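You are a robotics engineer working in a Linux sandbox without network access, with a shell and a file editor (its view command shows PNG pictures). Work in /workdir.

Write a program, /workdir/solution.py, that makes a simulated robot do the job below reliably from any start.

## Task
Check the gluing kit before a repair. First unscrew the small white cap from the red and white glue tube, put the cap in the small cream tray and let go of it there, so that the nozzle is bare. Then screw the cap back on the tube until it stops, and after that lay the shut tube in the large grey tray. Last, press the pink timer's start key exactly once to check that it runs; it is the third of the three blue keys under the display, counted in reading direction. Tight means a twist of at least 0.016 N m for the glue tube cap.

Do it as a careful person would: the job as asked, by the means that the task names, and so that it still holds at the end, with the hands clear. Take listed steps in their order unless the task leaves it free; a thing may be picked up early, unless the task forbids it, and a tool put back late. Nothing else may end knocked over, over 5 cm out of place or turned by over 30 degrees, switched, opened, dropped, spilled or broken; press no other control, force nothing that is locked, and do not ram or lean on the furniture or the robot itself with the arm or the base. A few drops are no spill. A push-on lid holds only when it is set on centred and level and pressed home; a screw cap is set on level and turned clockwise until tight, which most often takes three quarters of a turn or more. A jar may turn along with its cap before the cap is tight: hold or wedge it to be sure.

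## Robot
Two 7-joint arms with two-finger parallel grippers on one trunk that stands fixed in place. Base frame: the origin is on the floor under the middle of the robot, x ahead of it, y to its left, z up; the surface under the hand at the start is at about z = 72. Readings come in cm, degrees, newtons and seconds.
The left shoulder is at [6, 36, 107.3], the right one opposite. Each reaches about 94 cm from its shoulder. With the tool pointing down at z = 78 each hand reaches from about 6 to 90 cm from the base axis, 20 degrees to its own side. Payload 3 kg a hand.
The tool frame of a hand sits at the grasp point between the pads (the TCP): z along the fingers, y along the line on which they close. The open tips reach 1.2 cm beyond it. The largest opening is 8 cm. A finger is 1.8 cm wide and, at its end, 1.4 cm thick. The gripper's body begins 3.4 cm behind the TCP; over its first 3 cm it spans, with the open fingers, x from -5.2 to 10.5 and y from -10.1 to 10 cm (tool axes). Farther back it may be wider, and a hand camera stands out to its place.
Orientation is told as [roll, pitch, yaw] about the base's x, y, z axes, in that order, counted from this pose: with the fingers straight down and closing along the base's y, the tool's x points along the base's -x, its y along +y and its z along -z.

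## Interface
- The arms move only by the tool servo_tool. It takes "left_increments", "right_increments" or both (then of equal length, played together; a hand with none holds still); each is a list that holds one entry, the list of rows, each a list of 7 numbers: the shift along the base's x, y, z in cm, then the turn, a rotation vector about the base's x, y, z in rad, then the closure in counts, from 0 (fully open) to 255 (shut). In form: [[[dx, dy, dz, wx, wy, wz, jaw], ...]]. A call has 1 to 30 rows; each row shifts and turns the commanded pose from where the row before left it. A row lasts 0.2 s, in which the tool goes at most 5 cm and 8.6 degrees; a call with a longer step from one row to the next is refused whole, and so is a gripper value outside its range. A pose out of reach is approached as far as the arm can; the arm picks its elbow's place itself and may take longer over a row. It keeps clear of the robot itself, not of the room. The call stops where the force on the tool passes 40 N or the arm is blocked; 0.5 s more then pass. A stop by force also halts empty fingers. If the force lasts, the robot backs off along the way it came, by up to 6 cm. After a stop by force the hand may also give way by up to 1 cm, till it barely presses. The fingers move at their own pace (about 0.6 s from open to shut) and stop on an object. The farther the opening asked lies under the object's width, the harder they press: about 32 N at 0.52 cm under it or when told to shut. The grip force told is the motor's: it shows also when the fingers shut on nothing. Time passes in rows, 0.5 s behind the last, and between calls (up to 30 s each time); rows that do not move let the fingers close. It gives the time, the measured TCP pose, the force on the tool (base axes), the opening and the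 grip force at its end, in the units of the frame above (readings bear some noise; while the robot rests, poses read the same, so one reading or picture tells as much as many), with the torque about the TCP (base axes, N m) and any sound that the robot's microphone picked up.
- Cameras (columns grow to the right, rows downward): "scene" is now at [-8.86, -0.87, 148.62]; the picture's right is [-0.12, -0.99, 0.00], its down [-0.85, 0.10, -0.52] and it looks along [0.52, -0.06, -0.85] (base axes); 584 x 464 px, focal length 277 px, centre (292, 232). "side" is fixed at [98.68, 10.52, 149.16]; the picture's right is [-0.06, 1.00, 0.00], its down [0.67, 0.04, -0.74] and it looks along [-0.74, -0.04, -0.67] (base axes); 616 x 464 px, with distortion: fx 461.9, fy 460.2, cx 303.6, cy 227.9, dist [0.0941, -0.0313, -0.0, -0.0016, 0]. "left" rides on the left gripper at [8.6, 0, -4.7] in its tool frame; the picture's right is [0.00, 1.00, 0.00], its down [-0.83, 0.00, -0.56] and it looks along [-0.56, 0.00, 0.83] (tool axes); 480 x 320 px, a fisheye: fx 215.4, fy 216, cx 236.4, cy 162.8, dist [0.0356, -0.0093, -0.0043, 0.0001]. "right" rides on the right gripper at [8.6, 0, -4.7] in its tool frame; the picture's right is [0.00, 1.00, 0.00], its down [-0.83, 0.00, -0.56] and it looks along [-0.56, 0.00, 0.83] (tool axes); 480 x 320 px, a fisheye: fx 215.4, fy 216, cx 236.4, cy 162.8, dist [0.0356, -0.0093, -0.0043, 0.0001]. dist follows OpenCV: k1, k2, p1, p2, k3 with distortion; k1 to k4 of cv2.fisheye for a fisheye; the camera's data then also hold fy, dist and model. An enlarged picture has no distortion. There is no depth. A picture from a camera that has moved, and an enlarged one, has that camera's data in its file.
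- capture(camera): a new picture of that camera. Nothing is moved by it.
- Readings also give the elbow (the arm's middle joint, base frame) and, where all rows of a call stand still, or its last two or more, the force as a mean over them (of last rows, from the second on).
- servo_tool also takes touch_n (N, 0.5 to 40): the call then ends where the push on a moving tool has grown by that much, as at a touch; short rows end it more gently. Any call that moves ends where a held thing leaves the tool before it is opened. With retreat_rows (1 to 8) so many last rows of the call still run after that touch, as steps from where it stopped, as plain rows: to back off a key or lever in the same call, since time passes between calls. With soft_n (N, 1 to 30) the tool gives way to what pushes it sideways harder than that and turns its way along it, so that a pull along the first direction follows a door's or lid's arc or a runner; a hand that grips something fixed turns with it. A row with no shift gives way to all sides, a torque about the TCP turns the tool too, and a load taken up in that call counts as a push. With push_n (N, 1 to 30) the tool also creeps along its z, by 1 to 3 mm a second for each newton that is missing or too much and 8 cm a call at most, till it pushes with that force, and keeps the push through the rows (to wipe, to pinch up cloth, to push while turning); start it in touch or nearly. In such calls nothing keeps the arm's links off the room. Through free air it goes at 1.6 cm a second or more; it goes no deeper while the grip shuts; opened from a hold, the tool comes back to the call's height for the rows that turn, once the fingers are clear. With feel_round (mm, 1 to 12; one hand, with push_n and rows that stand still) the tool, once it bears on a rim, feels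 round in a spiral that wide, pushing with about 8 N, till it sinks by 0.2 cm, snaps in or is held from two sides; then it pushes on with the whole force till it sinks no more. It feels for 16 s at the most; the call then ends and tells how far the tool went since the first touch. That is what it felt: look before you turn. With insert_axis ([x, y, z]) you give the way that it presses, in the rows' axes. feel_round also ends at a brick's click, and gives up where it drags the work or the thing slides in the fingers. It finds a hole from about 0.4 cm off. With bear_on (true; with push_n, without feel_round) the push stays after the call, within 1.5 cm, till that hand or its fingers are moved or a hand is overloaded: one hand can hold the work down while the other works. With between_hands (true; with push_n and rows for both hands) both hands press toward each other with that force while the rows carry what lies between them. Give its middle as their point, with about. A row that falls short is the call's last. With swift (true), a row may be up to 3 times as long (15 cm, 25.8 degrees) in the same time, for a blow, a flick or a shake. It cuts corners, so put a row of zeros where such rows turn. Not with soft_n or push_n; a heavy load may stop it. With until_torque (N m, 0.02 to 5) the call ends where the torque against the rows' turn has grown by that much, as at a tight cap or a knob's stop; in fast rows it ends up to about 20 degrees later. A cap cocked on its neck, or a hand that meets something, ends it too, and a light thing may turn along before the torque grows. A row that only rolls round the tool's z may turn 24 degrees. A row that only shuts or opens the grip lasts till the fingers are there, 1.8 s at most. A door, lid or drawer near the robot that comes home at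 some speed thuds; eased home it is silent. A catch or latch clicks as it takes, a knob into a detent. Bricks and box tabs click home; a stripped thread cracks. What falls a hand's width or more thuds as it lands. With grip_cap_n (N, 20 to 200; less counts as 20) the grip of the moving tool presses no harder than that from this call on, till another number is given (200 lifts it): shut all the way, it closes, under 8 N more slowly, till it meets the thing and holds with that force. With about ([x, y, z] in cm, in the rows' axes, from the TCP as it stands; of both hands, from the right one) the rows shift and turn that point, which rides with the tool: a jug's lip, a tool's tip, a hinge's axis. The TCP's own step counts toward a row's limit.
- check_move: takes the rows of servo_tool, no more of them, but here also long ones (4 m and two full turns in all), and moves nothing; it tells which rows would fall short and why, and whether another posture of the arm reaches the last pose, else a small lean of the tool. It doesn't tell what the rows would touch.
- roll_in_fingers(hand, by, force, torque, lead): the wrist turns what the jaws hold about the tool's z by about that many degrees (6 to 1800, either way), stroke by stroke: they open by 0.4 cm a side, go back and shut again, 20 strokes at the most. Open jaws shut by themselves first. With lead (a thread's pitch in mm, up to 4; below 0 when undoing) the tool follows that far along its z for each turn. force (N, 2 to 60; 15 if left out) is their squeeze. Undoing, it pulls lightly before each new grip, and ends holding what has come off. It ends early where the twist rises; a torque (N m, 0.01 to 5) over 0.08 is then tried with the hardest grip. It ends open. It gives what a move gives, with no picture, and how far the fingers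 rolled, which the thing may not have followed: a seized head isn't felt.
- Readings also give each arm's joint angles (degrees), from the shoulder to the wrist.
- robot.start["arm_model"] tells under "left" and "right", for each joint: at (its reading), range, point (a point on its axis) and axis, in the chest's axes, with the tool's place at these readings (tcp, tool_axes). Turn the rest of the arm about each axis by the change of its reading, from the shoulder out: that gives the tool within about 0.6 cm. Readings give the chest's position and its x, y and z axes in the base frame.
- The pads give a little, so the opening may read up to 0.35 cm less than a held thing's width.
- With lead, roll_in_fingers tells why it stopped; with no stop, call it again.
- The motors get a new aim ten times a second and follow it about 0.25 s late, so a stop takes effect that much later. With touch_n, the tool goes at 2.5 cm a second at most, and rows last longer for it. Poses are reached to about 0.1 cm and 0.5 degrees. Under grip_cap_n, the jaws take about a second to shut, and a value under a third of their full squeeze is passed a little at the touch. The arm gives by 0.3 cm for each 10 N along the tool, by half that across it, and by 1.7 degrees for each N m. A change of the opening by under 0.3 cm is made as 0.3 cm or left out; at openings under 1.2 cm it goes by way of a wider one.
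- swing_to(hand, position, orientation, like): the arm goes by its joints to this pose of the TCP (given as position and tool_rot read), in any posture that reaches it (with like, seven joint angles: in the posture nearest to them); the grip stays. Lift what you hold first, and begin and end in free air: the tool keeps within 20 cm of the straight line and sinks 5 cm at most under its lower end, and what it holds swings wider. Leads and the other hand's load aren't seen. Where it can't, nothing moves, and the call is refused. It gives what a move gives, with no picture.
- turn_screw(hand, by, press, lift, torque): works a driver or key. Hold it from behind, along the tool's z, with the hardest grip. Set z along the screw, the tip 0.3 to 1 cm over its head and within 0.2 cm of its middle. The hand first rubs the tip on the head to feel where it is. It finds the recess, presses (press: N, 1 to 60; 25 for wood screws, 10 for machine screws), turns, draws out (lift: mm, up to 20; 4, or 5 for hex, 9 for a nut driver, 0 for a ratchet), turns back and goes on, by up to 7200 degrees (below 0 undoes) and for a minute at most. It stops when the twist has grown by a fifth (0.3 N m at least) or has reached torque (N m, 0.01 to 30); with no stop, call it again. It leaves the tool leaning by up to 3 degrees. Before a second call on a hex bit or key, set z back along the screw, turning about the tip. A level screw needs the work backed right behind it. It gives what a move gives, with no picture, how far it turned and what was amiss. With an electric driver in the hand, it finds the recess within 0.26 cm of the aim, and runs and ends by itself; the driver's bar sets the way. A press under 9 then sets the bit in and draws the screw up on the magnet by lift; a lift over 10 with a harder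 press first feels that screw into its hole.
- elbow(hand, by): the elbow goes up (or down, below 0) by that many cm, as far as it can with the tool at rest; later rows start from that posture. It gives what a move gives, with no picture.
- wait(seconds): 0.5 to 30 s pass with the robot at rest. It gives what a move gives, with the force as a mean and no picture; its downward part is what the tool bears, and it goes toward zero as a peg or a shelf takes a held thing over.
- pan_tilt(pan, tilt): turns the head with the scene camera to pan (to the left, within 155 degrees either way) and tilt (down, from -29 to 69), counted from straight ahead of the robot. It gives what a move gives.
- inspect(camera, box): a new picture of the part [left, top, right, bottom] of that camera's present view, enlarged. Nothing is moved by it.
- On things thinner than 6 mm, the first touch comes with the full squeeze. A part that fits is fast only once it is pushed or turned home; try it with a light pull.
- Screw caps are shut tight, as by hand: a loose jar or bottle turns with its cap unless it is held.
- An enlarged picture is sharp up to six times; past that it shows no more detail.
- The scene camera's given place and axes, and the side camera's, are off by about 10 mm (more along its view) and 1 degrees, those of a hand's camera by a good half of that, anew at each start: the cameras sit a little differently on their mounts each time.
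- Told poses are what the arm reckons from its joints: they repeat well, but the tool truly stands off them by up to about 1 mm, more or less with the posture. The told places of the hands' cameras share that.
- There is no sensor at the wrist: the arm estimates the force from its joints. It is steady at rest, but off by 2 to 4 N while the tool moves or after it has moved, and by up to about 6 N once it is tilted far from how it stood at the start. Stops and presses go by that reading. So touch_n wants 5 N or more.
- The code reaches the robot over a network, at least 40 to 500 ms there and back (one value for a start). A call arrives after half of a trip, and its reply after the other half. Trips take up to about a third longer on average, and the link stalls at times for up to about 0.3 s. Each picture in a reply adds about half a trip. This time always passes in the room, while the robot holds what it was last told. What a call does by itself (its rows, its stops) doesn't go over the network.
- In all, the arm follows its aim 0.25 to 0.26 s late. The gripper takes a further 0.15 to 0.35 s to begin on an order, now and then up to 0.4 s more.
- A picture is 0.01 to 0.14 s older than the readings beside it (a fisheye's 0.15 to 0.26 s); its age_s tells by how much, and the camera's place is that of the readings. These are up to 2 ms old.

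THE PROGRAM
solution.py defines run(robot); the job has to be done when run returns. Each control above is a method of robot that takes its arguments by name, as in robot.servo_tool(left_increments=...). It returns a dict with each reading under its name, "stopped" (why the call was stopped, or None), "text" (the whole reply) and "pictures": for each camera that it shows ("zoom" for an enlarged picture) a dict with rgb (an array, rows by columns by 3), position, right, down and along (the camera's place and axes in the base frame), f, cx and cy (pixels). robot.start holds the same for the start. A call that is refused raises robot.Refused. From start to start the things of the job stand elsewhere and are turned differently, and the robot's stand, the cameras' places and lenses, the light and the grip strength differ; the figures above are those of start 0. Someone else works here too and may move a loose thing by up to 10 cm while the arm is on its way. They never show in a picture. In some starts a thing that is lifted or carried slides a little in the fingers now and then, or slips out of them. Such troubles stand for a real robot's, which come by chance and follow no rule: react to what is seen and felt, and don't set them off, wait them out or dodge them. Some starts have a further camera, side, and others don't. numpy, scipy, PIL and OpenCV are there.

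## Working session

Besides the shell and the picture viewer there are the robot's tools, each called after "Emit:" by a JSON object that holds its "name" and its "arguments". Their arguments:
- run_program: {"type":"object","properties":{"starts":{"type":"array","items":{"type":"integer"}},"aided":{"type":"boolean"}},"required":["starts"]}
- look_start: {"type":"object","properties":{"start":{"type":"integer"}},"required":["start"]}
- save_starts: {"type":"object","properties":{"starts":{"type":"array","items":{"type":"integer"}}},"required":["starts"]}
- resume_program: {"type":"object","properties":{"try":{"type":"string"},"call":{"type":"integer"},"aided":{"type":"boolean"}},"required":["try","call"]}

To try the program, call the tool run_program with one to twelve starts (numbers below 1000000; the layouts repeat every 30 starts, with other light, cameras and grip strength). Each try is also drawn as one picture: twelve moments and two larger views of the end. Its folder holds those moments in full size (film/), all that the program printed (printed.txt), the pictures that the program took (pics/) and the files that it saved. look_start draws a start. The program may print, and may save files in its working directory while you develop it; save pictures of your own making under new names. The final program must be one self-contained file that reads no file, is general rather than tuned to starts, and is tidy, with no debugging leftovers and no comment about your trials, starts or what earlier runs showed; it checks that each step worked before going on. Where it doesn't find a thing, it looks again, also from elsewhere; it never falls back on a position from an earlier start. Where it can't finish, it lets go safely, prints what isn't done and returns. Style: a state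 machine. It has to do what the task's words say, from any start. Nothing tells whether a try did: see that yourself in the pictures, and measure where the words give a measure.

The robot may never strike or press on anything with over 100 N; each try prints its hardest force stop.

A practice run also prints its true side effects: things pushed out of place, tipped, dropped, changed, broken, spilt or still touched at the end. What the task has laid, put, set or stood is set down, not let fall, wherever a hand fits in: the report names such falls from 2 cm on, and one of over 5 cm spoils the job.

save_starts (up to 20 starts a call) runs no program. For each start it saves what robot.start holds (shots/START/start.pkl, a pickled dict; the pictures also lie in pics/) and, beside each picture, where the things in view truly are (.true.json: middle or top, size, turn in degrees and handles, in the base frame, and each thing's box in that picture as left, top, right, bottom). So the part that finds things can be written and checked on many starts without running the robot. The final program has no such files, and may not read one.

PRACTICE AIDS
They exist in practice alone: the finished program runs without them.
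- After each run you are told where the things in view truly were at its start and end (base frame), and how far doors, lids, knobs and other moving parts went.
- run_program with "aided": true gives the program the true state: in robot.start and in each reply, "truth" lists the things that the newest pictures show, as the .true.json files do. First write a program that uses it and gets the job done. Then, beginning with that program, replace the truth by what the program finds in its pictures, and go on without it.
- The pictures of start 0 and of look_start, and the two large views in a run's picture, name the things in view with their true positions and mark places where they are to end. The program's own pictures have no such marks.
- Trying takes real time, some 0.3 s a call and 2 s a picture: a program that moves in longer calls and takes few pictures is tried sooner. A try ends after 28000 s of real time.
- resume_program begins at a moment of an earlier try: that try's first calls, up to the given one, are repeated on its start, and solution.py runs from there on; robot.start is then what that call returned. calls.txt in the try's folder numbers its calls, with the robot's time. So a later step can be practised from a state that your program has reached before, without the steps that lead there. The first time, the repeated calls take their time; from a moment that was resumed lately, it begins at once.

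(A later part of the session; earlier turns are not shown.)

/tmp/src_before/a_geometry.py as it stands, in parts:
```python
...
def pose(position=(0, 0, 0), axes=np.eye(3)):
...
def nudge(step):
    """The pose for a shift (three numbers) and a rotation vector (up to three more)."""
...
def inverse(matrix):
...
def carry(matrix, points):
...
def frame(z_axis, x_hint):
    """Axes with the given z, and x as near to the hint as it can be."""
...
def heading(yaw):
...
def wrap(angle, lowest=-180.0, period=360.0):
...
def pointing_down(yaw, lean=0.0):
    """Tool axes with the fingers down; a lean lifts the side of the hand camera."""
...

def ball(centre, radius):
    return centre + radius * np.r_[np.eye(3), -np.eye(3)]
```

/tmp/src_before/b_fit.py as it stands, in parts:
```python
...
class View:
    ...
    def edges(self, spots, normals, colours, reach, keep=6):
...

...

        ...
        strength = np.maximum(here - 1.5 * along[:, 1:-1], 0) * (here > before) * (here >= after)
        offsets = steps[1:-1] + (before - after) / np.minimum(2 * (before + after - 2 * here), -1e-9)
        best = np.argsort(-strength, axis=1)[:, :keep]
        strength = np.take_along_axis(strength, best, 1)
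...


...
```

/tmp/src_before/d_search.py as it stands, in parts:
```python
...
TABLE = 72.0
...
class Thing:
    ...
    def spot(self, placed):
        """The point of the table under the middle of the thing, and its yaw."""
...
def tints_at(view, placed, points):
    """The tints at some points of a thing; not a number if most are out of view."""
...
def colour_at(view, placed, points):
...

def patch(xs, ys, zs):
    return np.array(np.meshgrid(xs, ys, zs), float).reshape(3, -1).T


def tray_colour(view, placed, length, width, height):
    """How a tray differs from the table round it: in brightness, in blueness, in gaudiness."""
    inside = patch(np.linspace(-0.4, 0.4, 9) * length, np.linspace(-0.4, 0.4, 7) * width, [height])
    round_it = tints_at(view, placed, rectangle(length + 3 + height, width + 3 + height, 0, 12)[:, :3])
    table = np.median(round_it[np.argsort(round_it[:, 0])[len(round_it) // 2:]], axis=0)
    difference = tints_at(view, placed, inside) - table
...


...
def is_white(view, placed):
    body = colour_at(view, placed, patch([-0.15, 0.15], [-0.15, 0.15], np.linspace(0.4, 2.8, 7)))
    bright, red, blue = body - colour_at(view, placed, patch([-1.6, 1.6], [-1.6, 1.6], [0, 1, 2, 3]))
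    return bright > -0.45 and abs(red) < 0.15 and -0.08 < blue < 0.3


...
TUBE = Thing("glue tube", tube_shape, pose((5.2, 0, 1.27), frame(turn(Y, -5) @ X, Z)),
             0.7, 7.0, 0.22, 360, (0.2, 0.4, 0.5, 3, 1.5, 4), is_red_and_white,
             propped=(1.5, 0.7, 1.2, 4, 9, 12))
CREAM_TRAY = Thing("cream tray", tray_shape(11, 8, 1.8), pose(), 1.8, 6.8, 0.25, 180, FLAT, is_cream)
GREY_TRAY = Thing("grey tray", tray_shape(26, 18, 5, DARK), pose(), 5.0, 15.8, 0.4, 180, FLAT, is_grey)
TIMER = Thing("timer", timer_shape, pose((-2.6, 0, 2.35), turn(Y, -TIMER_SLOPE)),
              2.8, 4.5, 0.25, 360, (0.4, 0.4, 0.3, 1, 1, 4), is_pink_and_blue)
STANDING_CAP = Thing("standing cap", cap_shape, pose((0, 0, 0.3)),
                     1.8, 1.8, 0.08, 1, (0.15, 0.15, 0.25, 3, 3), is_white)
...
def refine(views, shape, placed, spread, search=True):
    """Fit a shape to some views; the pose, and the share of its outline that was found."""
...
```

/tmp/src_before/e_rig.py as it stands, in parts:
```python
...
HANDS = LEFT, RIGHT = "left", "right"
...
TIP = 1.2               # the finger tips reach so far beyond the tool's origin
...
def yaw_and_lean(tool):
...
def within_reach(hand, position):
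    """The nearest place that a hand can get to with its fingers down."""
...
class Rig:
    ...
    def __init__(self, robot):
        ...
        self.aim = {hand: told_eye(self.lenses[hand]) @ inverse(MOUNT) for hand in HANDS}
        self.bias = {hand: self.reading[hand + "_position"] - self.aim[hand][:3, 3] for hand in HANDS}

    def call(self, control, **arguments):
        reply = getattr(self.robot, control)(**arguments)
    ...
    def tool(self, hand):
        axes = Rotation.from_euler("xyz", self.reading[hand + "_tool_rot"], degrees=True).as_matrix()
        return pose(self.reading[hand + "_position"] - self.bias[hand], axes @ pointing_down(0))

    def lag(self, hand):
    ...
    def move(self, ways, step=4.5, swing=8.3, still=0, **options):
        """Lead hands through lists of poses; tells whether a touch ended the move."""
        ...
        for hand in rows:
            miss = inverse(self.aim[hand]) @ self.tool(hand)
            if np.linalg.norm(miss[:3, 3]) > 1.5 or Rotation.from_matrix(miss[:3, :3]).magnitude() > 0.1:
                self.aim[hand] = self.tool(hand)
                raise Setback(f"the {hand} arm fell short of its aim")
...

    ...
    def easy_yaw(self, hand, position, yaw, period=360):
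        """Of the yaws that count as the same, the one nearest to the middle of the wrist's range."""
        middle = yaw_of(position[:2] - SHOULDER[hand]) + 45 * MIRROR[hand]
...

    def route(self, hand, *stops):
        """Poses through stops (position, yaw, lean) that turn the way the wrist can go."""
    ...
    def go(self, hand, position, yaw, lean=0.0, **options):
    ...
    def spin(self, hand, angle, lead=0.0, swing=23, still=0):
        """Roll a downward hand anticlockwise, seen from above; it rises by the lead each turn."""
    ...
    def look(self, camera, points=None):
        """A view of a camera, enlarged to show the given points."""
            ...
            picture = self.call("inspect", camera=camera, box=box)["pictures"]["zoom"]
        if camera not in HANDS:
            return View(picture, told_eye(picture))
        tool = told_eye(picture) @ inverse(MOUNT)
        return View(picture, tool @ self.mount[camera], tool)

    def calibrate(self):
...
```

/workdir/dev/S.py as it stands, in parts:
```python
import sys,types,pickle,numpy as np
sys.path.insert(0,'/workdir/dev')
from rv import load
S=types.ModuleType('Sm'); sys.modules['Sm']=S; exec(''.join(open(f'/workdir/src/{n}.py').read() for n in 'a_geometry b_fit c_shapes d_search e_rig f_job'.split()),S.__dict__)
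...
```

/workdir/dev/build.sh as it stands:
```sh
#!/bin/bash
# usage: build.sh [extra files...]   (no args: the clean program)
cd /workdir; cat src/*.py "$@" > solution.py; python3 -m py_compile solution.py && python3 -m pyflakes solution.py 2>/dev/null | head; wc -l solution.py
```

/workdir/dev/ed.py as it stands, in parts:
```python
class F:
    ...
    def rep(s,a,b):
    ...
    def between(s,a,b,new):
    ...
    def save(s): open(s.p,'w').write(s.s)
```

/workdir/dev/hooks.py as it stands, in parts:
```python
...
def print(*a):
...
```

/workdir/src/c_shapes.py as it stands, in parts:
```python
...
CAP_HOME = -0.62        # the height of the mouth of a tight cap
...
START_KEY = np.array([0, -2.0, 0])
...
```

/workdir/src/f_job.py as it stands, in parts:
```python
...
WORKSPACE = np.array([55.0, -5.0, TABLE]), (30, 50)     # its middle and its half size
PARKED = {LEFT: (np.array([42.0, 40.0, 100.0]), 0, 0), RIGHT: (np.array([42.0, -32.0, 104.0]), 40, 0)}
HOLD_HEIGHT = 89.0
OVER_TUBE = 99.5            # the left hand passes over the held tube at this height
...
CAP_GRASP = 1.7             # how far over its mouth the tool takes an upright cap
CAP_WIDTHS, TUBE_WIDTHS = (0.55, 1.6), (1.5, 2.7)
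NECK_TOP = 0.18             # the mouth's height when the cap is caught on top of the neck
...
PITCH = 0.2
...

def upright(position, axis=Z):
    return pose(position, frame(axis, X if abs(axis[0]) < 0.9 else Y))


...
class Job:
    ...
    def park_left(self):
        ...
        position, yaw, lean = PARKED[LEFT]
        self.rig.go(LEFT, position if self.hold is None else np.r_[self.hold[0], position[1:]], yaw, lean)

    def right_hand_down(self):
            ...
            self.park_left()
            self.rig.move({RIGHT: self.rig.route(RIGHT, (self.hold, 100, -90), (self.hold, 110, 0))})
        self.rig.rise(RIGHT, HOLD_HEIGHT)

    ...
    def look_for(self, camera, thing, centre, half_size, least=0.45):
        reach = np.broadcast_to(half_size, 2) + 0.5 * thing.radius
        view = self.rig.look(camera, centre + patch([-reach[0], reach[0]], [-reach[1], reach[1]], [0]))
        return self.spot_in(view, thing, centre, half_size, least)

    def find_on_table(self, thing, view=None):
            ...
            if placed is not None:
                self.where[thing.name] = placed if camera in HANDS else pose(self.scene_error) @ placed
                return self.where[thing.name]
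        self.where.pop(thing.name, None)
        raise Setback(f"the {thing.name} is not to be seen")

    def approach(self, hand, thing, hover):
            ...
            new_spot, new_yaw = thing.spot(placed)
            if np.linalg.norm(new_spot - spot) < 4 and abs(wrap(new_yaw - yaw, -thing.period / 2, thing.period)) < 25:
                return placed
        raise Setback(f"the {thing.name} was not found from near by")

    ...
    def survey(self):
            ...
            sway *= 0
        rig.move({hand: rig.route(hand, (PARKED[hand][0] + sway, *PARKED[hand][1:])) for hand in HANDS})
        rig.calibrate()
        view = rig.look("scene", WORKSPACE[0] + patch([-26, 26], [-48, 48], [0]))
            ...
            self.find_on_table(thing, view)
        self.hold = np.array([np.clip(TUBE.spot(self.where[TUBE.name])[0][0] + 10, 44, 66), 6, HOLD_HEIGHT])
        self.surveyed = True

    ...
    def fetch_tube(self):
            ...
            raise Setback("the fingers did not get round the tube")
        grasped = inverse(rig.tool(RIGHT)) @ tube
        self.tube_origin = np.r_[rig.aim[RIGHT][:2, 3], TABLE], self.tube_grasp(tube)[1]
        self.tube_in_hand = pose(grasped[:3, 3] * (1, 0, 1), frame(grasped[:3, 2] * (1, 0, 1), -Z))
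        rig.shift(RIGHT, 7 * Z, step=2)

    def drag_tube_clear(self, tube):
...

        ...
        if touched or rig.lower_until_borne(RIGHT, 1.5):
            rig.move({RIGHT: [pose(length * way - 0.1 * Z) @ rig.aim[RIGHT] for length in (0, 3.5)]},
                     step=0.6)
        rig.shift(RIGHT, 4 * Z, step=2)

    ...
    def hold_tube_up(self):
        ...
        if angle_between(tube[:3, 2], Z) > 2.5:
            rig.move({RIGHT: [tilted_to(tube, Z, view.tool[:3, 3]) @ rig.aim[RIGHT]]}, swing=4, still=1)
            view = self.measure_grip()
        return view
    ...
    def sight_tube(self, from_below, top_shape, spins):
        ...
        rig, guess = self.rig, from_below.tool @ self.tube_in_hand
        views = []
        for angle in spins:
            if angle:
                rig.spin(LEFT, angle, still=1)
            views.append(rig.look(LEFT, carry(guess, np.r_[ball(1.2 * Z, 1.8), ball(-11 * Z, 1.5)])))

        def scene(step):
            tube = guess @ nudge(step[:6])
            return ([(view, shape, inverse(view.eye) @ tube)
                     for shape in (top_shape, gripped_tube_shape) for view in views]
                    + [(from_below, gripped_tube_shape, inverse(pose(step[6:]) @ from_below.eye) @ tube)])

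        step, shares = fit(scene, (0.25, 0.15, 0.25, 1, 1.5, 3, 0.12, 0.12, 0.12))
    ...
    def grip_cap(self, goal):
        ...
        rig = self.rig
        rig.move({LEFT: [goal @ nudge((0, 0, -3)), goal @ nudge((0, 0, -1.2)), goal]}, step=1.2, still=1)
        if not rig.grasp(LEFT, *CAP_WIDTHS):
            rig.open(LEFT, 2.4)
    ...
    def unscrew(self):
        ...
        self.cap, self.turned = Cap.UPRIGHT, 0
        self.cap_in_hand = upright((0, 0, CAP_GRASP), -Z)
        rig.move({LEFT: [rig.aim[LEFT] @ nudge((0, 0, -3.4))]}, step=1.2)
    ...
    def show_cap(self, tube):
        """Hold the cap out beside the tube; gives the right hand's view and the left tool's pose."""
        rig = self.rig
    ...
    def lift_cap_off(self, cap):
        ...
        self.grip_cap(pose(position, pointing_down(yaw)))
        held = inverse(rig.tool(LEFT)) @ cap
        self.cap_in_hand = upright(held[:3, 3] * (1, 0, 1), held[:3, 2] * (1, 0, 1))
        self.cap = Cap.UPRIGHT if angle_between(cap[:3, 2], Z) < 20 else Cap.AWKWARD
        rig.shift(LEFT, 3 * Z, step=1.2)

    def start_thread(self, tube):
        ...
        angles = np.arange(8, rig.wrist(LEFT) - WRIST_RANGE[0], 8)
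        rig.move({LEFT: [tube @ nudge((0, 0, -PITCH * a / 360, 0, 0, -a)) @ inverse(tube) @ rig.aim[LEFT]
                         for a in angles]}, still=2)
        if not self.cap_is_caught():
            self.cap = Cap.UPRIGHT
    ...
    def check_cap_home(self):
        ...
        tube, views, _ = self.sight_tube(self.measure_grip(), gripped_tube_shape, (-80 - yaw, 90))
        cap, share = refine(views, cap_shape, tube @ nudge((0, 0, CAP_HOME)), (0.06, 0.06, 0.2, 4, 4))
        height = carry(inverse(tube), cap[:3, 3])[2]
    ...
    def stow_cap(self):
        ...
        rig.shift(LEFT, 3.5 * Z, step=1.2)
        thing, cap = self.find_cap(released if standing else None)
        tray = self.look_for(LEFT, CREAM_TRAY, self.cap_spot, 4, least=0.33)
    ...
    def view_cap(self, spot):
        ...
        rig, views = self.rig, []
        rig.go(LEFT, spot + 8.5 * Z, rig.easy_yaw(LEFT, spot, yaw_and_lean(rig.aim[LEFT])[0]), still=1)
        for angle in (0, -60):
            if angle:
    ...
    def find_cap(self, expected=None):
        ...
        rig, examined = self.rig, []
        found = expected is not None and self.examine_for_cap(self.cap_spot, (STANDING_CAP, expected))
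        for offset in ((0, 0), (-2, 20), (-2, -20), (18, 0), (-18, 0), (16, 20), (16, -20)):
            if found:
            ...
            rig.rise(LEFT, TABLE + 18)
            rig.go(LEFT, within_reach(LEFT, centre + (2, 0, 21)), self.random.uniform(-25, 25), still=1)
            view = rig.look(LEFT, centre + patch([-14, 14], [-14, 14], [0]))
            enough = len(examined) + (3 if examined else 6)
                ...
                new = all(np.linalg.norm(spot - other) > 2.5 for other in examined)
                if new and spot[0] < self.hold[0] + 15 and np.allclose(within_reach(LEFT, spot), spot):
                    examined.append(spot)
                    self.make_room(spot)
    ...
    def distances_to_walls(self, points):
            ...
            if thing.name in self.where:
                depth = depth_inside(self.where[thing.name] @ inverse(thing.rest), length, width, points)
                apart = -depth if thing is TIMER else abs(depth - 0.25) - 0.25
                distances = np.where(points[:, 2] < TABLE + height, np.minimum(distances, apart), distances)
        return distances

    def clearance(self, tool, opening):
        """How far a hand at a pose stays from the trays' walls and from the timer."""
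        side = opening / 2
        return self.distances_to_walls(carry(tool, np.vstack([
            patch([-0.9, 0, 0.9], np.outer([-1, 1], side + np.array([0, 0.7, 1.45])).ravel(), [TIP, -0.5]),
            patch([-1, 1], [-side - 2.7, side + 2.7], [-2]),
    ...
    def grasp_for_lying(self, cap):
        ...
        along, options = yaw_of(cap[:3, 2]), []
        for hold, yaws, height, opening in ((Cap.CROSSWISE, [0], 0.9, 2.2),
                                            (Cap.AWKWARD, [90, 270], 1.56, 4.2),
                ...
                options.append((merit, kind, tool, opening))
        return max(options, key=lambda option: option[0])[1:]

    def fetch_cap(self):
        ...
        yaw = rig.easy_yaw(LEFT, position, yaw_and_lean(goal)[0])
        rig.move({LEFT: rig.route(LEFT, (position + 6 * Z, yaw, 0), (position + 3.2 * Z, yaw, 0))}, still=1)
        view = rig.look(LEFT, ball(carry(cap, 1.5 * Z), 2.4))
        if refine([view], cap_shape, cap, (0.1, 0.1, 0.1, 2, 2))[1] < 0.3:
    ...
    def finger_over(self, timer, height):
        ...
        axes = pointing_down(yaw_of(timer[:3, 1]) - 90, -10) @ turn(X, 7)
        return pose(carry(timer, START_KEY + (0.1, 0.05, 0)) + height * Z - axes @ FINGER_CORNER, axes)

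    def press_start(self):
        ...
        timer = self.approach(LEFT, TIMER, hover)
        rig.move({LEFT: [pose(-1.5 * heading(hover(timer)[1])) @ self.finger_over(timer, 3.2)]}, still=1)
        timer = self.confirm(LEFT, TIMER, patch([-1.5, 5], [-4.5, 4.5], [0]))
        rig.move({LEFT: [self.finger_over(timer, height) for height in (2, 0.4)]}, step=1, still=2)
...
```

```bash
cd /workdir && cat > /tmp/e3.py <<'E'
import sys; sys.path.insert(0,'/workdir/dev')
from ed import F
f=F('src/a_geometry.py')
f.s='''"""Check the gluing kit: cap off and into the cream tray, cap back on, tube into the grey
tray, start key pressed.

Things are found by fitting their outlines to edges in the pictures.  The job is a state
machine (class Job): each state checks its own result, and the next state follows from
where the tube and the cap then are, so that a slip or a miss leads back to an earlier one.
"""
'''+f.s
f.save()
f=F('src/b_fit.py')
f.rep('''        offsets = steps[1:-1] + (before - after) / np.minimum(2 * (before + after - 2 * here), -1e-9)
''','''        bend = np.minimum(before + after - 2 * here, -1e-9)
        offsets = steps[1:-1] + (before - after) / (2 * bend)
''')
f.save()
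f=F('src/d_search.py')
f.rep('''    round_it = tints_at(view, placed, rectangle(length + 3 + height, width + 3 + height, 0, 12)[:, :3])
''','''    outside = rectangle(length + 3 + height, width + 3 + height, 0, 12)[:, :3]
    round_it = tints_at(view, placed, outside)
''')
f.rep('''    bright, red, blue = body - colour_at(view, placed, patch([-1.6, 1.6], [-1.6, 1.6], [0, 1, 2, 3]))
''','''    round_it = colour_at(view, placed, patch([-1.6, 1.6], [-1.6, 1.6], [0, 1, 2, 3]))
    bright, red, blue = body - round_it
''')
f.rep('''pose(), 1.8, 6.8, 0.25''','''pose(),
                   1.8, 6.8, 0.25''')
f.rep('''pose(), 5.0, 15.8, 0.4''','''pose(),
                  5.0, 15.8, 0.4''')
f.rep('''def patch(xs, ys, zs):
    return np.array(np.meshgrid(xs, ys, zs), float).reshape(3, -1).T


''','')
f.save()
f=F('src/a_geometry.py')
f.rep('''def ball(centre, radius):''','''def patch(xs, ys, zs):
    return np.array(np.meshgrid(xs, ys, zs), float).reshape(3, -1).T


def ball(centre, radius):''')
f.save()
f=F('src/e_rig.py')
f.rep('''        self.bias = {hand: self.reading[hand + "_position"] - self.aim[hand][:3, 3] for hand in HANDS}
''','''        self.bias = {hand: self.reading[hand + "_position"] - self.aim[hand][:3, 3]
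                     for hand in HANDS}
''')
f.rep('''        axes = Rotation.from_euler("xyz", self.reading[hand + "_tool_rot"], degrees=True).as_matrix()
        return pose(self.reading[hand + "_position"] - self.bias[hand], axes @ pointing_down(0))
''','''        turned = Rotation.from_euler("xyz", self.reading[hand + "_tool_rot"], degrees=True)
        return pose(self.reading[hand + "_position"] - self.bias[hand],
                    turned.as_matrix() @ pointing_down(0))
''')
f.rep('''            miss = inverse(self.aim[hand]) @ self.tool(hand)
            if np.linalg.norm(miss[:3, 3]) > 1.5 or Rotation.from_matrix(miss[:3, :3]).magnitude() > 0.1:
''','''            twist = Rotation.from_matrix(self.aim[hand][:3, :3].T @ self.tool(hand)[:3, :3])
            if np.linalg.norm(self.lag(hand)) > 1.5 or twist.magnitude() > 0.1:
''')
f.rep('''the one nearest to the middle of the wrist's range."""''','''the nearest to the middle of the wrist's range."""''')
f.save()
f=F('src/f_job.py')
f.rep('''100.0]), 0, 0), RIGHT:''','''100.0]), 0, 0),
          RIGHT:''')
f.rep('''        self.rig.go(LEFT, position if self.hold is None else np.r_[self.hold[0], position[1:]], yaw, lean)
''','''        if self.hold is not None:
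            position = np.r_[self.hold[0], position[1:]]
        self.rig.go(LEFT, position, yaw, lean)
''')
f.rep('''            self.rig.move({RIGHT: self.rig.route(RIGHT, (self.hold, 100, -90), (self.hold, 110, 0))})
''','''            way = self.rig.route(RIGHT, (self.hold, 100, -90), (self.hold, 110, 0))
            self.rig.move({RIGHT: way})
''')
f.rep('''        reach = np.broadcast_to(half_size, 2) + 0.5 * thing.radius
        view = self.rig.look(camera, centre + patch([-reach[0], reach[0]], [-reach[1], reach[1]], [0]))
''','''        reach = half_size + 0.5 * thing.radius
        view = self.rig.look(camera, centre + patch([-reach, reach], [-reach, reach], [0]))
''')
f.rep('''                self.where[thing.name] = placed if camera in HANDS else pose(self.scene_error) @ placed
                return self.where[thing.name]
''','''                if camera not in HANDS:
                    placed = pose(self.scene_error) @ placed
                self.where[thing.name] = placed
                return placed
''')
f.rep('''            if np.linalg.norm(new_spot - spot) < 4 and abs(wrap(new_yaw - yaw, -thing.period / 2, thing.period)) < 25:
''','''            turned = wrap(new_yaw - yaw, -thing.period / 2, thing.period)
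            if np.linalg.norm(new_spot - spot) < 4 and abs(turned) < 25:
''')
f.rep('''        rig.move({hand: rig.route(hand, (PARKED[hand][0] + sway, *PARKED[hand][1:])) for hand in HANDS})
''','''        rig.move({hand: rig.route(hand, (position + sway, yaw, lean))
                  for hand, (position, yaw, lean) in PARKED.items()})
''')
f.rep('''        self.hold = np.array([np.clip(TUBE.spot(self.where[TUBE.name])[0][0] + 10, 44, 66), 6, HOLD_HEIGHT])
''','''        spot = TUBE.spot(self.where[TUBE.name])[0]
        self.hold = np.array([np.clip(spot[0] + 10, 44, 66), 6, HOLD_HEIGHT])
''')
f.rep('''            rig.move({RIGHT: [pose(length * way - 0.1 * Z) @ rig.aim[RIGHT] for length in (0, 3.5)]},
                     step=0.6)
''','''            pressed = pose(-0.1 * Z) @ rig.aim[RIGHT]
            rig.move({RIGHT: [pressed, pose(3.5 * way) @ pressed]}, step=0.6)
''')
f.rep('''            rig.move({RIGHT: [tilted_to(tube, Z, view.tool[:3, 3]) @ rig.aim[RIGHT]]}, swing=4, still=1)
''','''            righted = tilted_to(tube, Z, view.tool[:3, 3]) @ rig.aim[RIGHT]
            rig.move({RIGHT: [righted]}, swing=4, still=1)
''')
f.rep('''        views = []
        for angle in spins:
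            if angle:
                rig.spin(LEFT, angle, still=1)
            views.append(rig.look(LEFT, carry(guess, np.r_[ball(1.2 * Z, 1.8), ball(-11 * Z, 1.5)])))
''','''        views, ends = [], carry(guess, np.r_[ball(1.2 * Z, 1.8), ball(-11 * Z, 1.5)])
        for angle in spins:
            if angle:
                rig.spin(LEFT, angle, still=1)
            views.append(rig.look(LEFT, ends))
''')
f.rep('''            tube = guess @ nudge(step[:6])
            return ([(view, shape, inverse(view.eye) @ tube)
                     for shape in (top_shape, gripped_tube_shape) for view in views]
                    + [(from_below, gripped_tube_shape, inverse(pose(step[6:]) @ from_below.eye) @ tube)])
''','''            tube, right_eye = guess @ nudge(step[:6]), pose(step[6:]) @ from_below.eye
            return ([(view, shape, inverse(view.eye) @ tube)
                     for shape in (top_shape, gripped_tube_shape) for view in views]
                    + [(from_below, gripped_tube_shape, inverse(right_eye) @ tube)])
''')
f.rep('''        rig.move({LEFT: [goal @ nudge((0, 0, -3)), goal @ nudge((0, 0, -1.2)), goal]}, step=1.2, still=1)
''','''        rig.move({LEFT: [goal @ pose(-back * Z) for back in (3, 1.2, 0)]}, step=1.2, still=1)
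''')
f.rep('''gives the right hand's view and the left tool's pose."""''','''gives the right view and the left tool's pose."""''')
f.rep('''        rig.move({LEFT: [tube @ nudge((0, 0, -PITCH * a / 360, 0, 0, -a)) @ inverse(tube) @ rig.aim[LEFT]
                         for a in angles]}, still=2)
''','''        on_tube = inverse(tube) @ rig.aim[LEFT]
        rig.move({LEFT: [tube @ nudge((0, 0, -PITCH * angle / 360, 0, 0, -angle)) @ on_tube
                         for angle in angles]}, still=2)
''')
f.rep('''refine(views, cap_shape, tube @ nudge((0, 0, CAP_HOME)), (0.06''','''refine(views, cap_shape, tube @ pose(CAP_HOME * Z), (0.06''')
f.rep('''        rig.go(LEFT, spot + 8.5 * Z, rig.easy_yaw(LEFT, spot, yaw_and_lean(rig.aim[LEFT])[0]), still=1)
''','''        yaw = rig.easy_yaw(LEFT, spot, yaw_and_lean(rig.aim[LEFT])[0])
        rig.go(LEFT, spot + 8.5 * Z, yaw, still=1)
''')
f.rep('''        found = expected is not None and self.examine_for_cap(self.cap_spot, (STANDING_CAP, expected))
''','''        found = expected and self.examine_for_cap(self.cap_spot, expected)
''')
f.rep('''thing, cap = self.find_cap(released if standing else None)''','''_, cap = self.find_cap((STANDING_CAP, released) if standing else None)''')
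f.rep('''            rig.go(LEFT, within_reach(LEFT, centre + (2, 0, 21)), self.random.uniform(-25, 25), still=1)
''','''            lookout = within_reach(LEFT, centre + (2, 0, 21))
            rig.go(LEFT, lookout, self.random.uniform(-25, 25), still=1)
''')
f.rep('''                if new and spot[0] < self.hold[0] + 15 and np.allclose(within_reach(LEFT, spot), spot):
''','''                near = spot[0] < self.hold[0] + 15 and np.allclose(within_reach(LEFT, spot), spot)
                if new and near:
''')
f.rep('''                depth = depth_inside(self.where[thing.name] @ inverse(thing.rest), length, width, points)
''','''                on_table = self.where[thing.name] @ inverse(thing.rest)
                depth = depth_inside(on_table, length, width, points)
''')
f.rep('''                distances = np.where(points[:, 2] < TABLE + height, np.minimum(distances, apart), distances)
''','''                low = points[:, 2] < TABLE + height
                distances[low] = np.minimum(distances, apart)[low]
''')
f.rep('''        side = opening / 2
        return''','''        side = opening / 2
        across_fingers = np.outer([-1, 1], side + np.array([0, 0.7, 1.45])).ravel()
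        return''')
f.rep('''np.outer([-1, 1], side + np.array([0, 0.7, 1.45])).ravel(), [TIP''','''across_fingers, [TIP''')
f.between('''        for hold, yaws, height, opening in''','''        return max(options''','''        for hold, yaw, height, opening in ((Cap.CROSSWISE, 0, 0.9, 2.2),
                                           (Cap.AWKWARD, 90, 1.56, 4.2),
                                           (Cap.AWKWARD, 270, 1.56, 4.2),
                                           (Cap.AWKWARD, 180, 0.9, 2.2)):
            for skew, dx, dy in product((0, -15, 15), (0, -0.3, 0.3, -0.55, 0.55),
                                        (0, -0.25, 0.25)):
                axes = pointing_down(along + yaw + skew)
                tool = pose(carry(cap, height * Z) + axes @ (dx, dy, -0.65), axes)
                tool[2, 3] = max(tool[2, 3], TABLE + TIP + 0.08)
                merit = (min(self.clearance(tool, opening), 0.4) - 0.002 * abs(skew)
                         - 0.1 * (abs(dx) + abs(dy)) - 0.12 * (hold is Cap.AWKWARD))
                options.append((merit, hold, tool, opening))
''')
f.rep('''        rig.move({LEFT: rig.route(LEFT, (position + 6 * Z, yaw, 0), (position + 3.2 * Z, yaw, 0))}, still=1)
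''','''        way = rig.route(LEFT, (position + 6 * Z, yaw, 0), (position + 3.2 * Z, yaw, 0))
        rig.move({LEFT: way}, still=1)
''')
f.rep('''        held = inverse(rig.tool(LEFT)) @ cap
        self.cap = hold
        self.cap_in_hand = pose(held[:3, 3] * (1, 0, 1), frame(held[:3, 2] * (1, 0.001, 1), X if thing is STANDING_CAP else Z))
''','''        self.cap, self.cap_in_hand = hold, between_pads(inverse(rig.tool(LEFT)) @ cap)
''')
f.rep('''        held = inverse(rig.tool(LEFT)) @ cap
        self.cap_in_hand = upright(held[:3, 3] * (1, 0, 1), held[:3, 2] * (1, 0, 1))
''','''        self.cap_in_hand = between_pads(inverse(rig.tool(LEFT)) @ cap)
''')
f.rep('''        self.tube_in_hand = pose(grasped[:3, 3] * (1, 0, 1), frame(grasped[:3, 2] * (1, 0, 1), -Z))
''','''        self.tube_in_hand = between_pads(inverse(rig.tool(RIGHT)) @ tube)
''')
f.rep('''        grasped = inverse(rig.tool(RIGHT)) @ tube
''','')
f.rep('''def upright(position, axis=Z):
    return pose(position, frame(axis, X if abs(axis[0]) < 0.9 else Y))
''','''def between_pads(held):
    """A thing's pose in the tool frame once the closing fingers have centred it."""
    axis = held[:3, 2] * (1, 0.001, 1)
    return pose(held[:3, 3] * (1, 0, 1), frame(axis, np.cross(axis, Y)))
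''')
f.s=f.s.replace('upright((0, 0, CAP_GRASP), -Z)','UPRIGHT_IN_HAND')
f.rep('''CAP_WIDTHS, TUBE_WIDTHS''','''UPRIGHT_IN_HAND = pose(CAP_GRASP * Z, frame(-Z, X))
CAP_WIDTHS, TUBE_WIDTHS''')
f.rep('''        return pose(carry(timer, START_KEY + (0.1, 0.05, 0)) + height * Z - axes @ FINGER_CORNER, axes)
''','''        key = carry(timer, START_KEY + (0.1, 0.05, 0))
        return pose(key + height * Z - axes @ FINGER_CORNER, axes)
''')
f.rep('''        rig.move({LEFT: [pose(-1.5 * heading(hover(timer)[1])) @ self.finger_over(timer, 3.2)]}, still=1)
''','''        short_of_key = pose(-1.5 * heading(hover(timer)[1])) @ self.finger_over(timer, 3.2)
        rig.move({LEFT: [short_of_key]}, still=1)
''')
f.save()
E
python3 /tmp/e3.py; awk 'length>100{print FILENAME":"FNR": "$0}' src/*.py; grep -n "upright(" src/*.py; python3 - <<'E'
import sys; sys.path.insert(0,'/workdir/dev')
from S import *
X,Y,Z=S.X,S.Y,S.Z
# tube: cap side is tool -x
for ax in (-X+0.1*Z, X, -Z+.1*X):
    h=S.pose((1,0.1,.4),S.frame(ax,Y)); print(S.between_pads(h)[:3,:3].round(2).tolist(), S.frame(ax*(1,0,1),-Z if abs(ax[0])>.5 else X).round(2).tolist())
E
```

```text
[[-0.1, -0.0, -1.0], [0.0, -1.0, 0.0], [-1.0, 0.0, 0.1]] [[-0.1, -0.0, -1.0], [0.0, -1.0, 0.0], [-1.0, 0.0, 0.1]]
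[[0.0, 0.0, 1.0], [0.0, -1.0, 0.0], [1.0, 0.0, 0.0]] [[-0.0, 0.0, 1.0], [-0.0, 1.0, 0.0], [-1.0, 0.0, 0.0]]
[[1.0, 0.0, 0.1], [0.0, -1.0, 0.0], [0.1, 0.0, -1.0]] [[1.0, 0.0, 0.1], [0.0, -1.0, 0.0], [0.1, 0.0, -1.0]]
```

```bash
cd /workdir && dev/build.sh && grep -n "truth\|open(\"\|pickle" solution.py | head; cp solution.py dev/v1.py
```

```text
1733 solution.py
```

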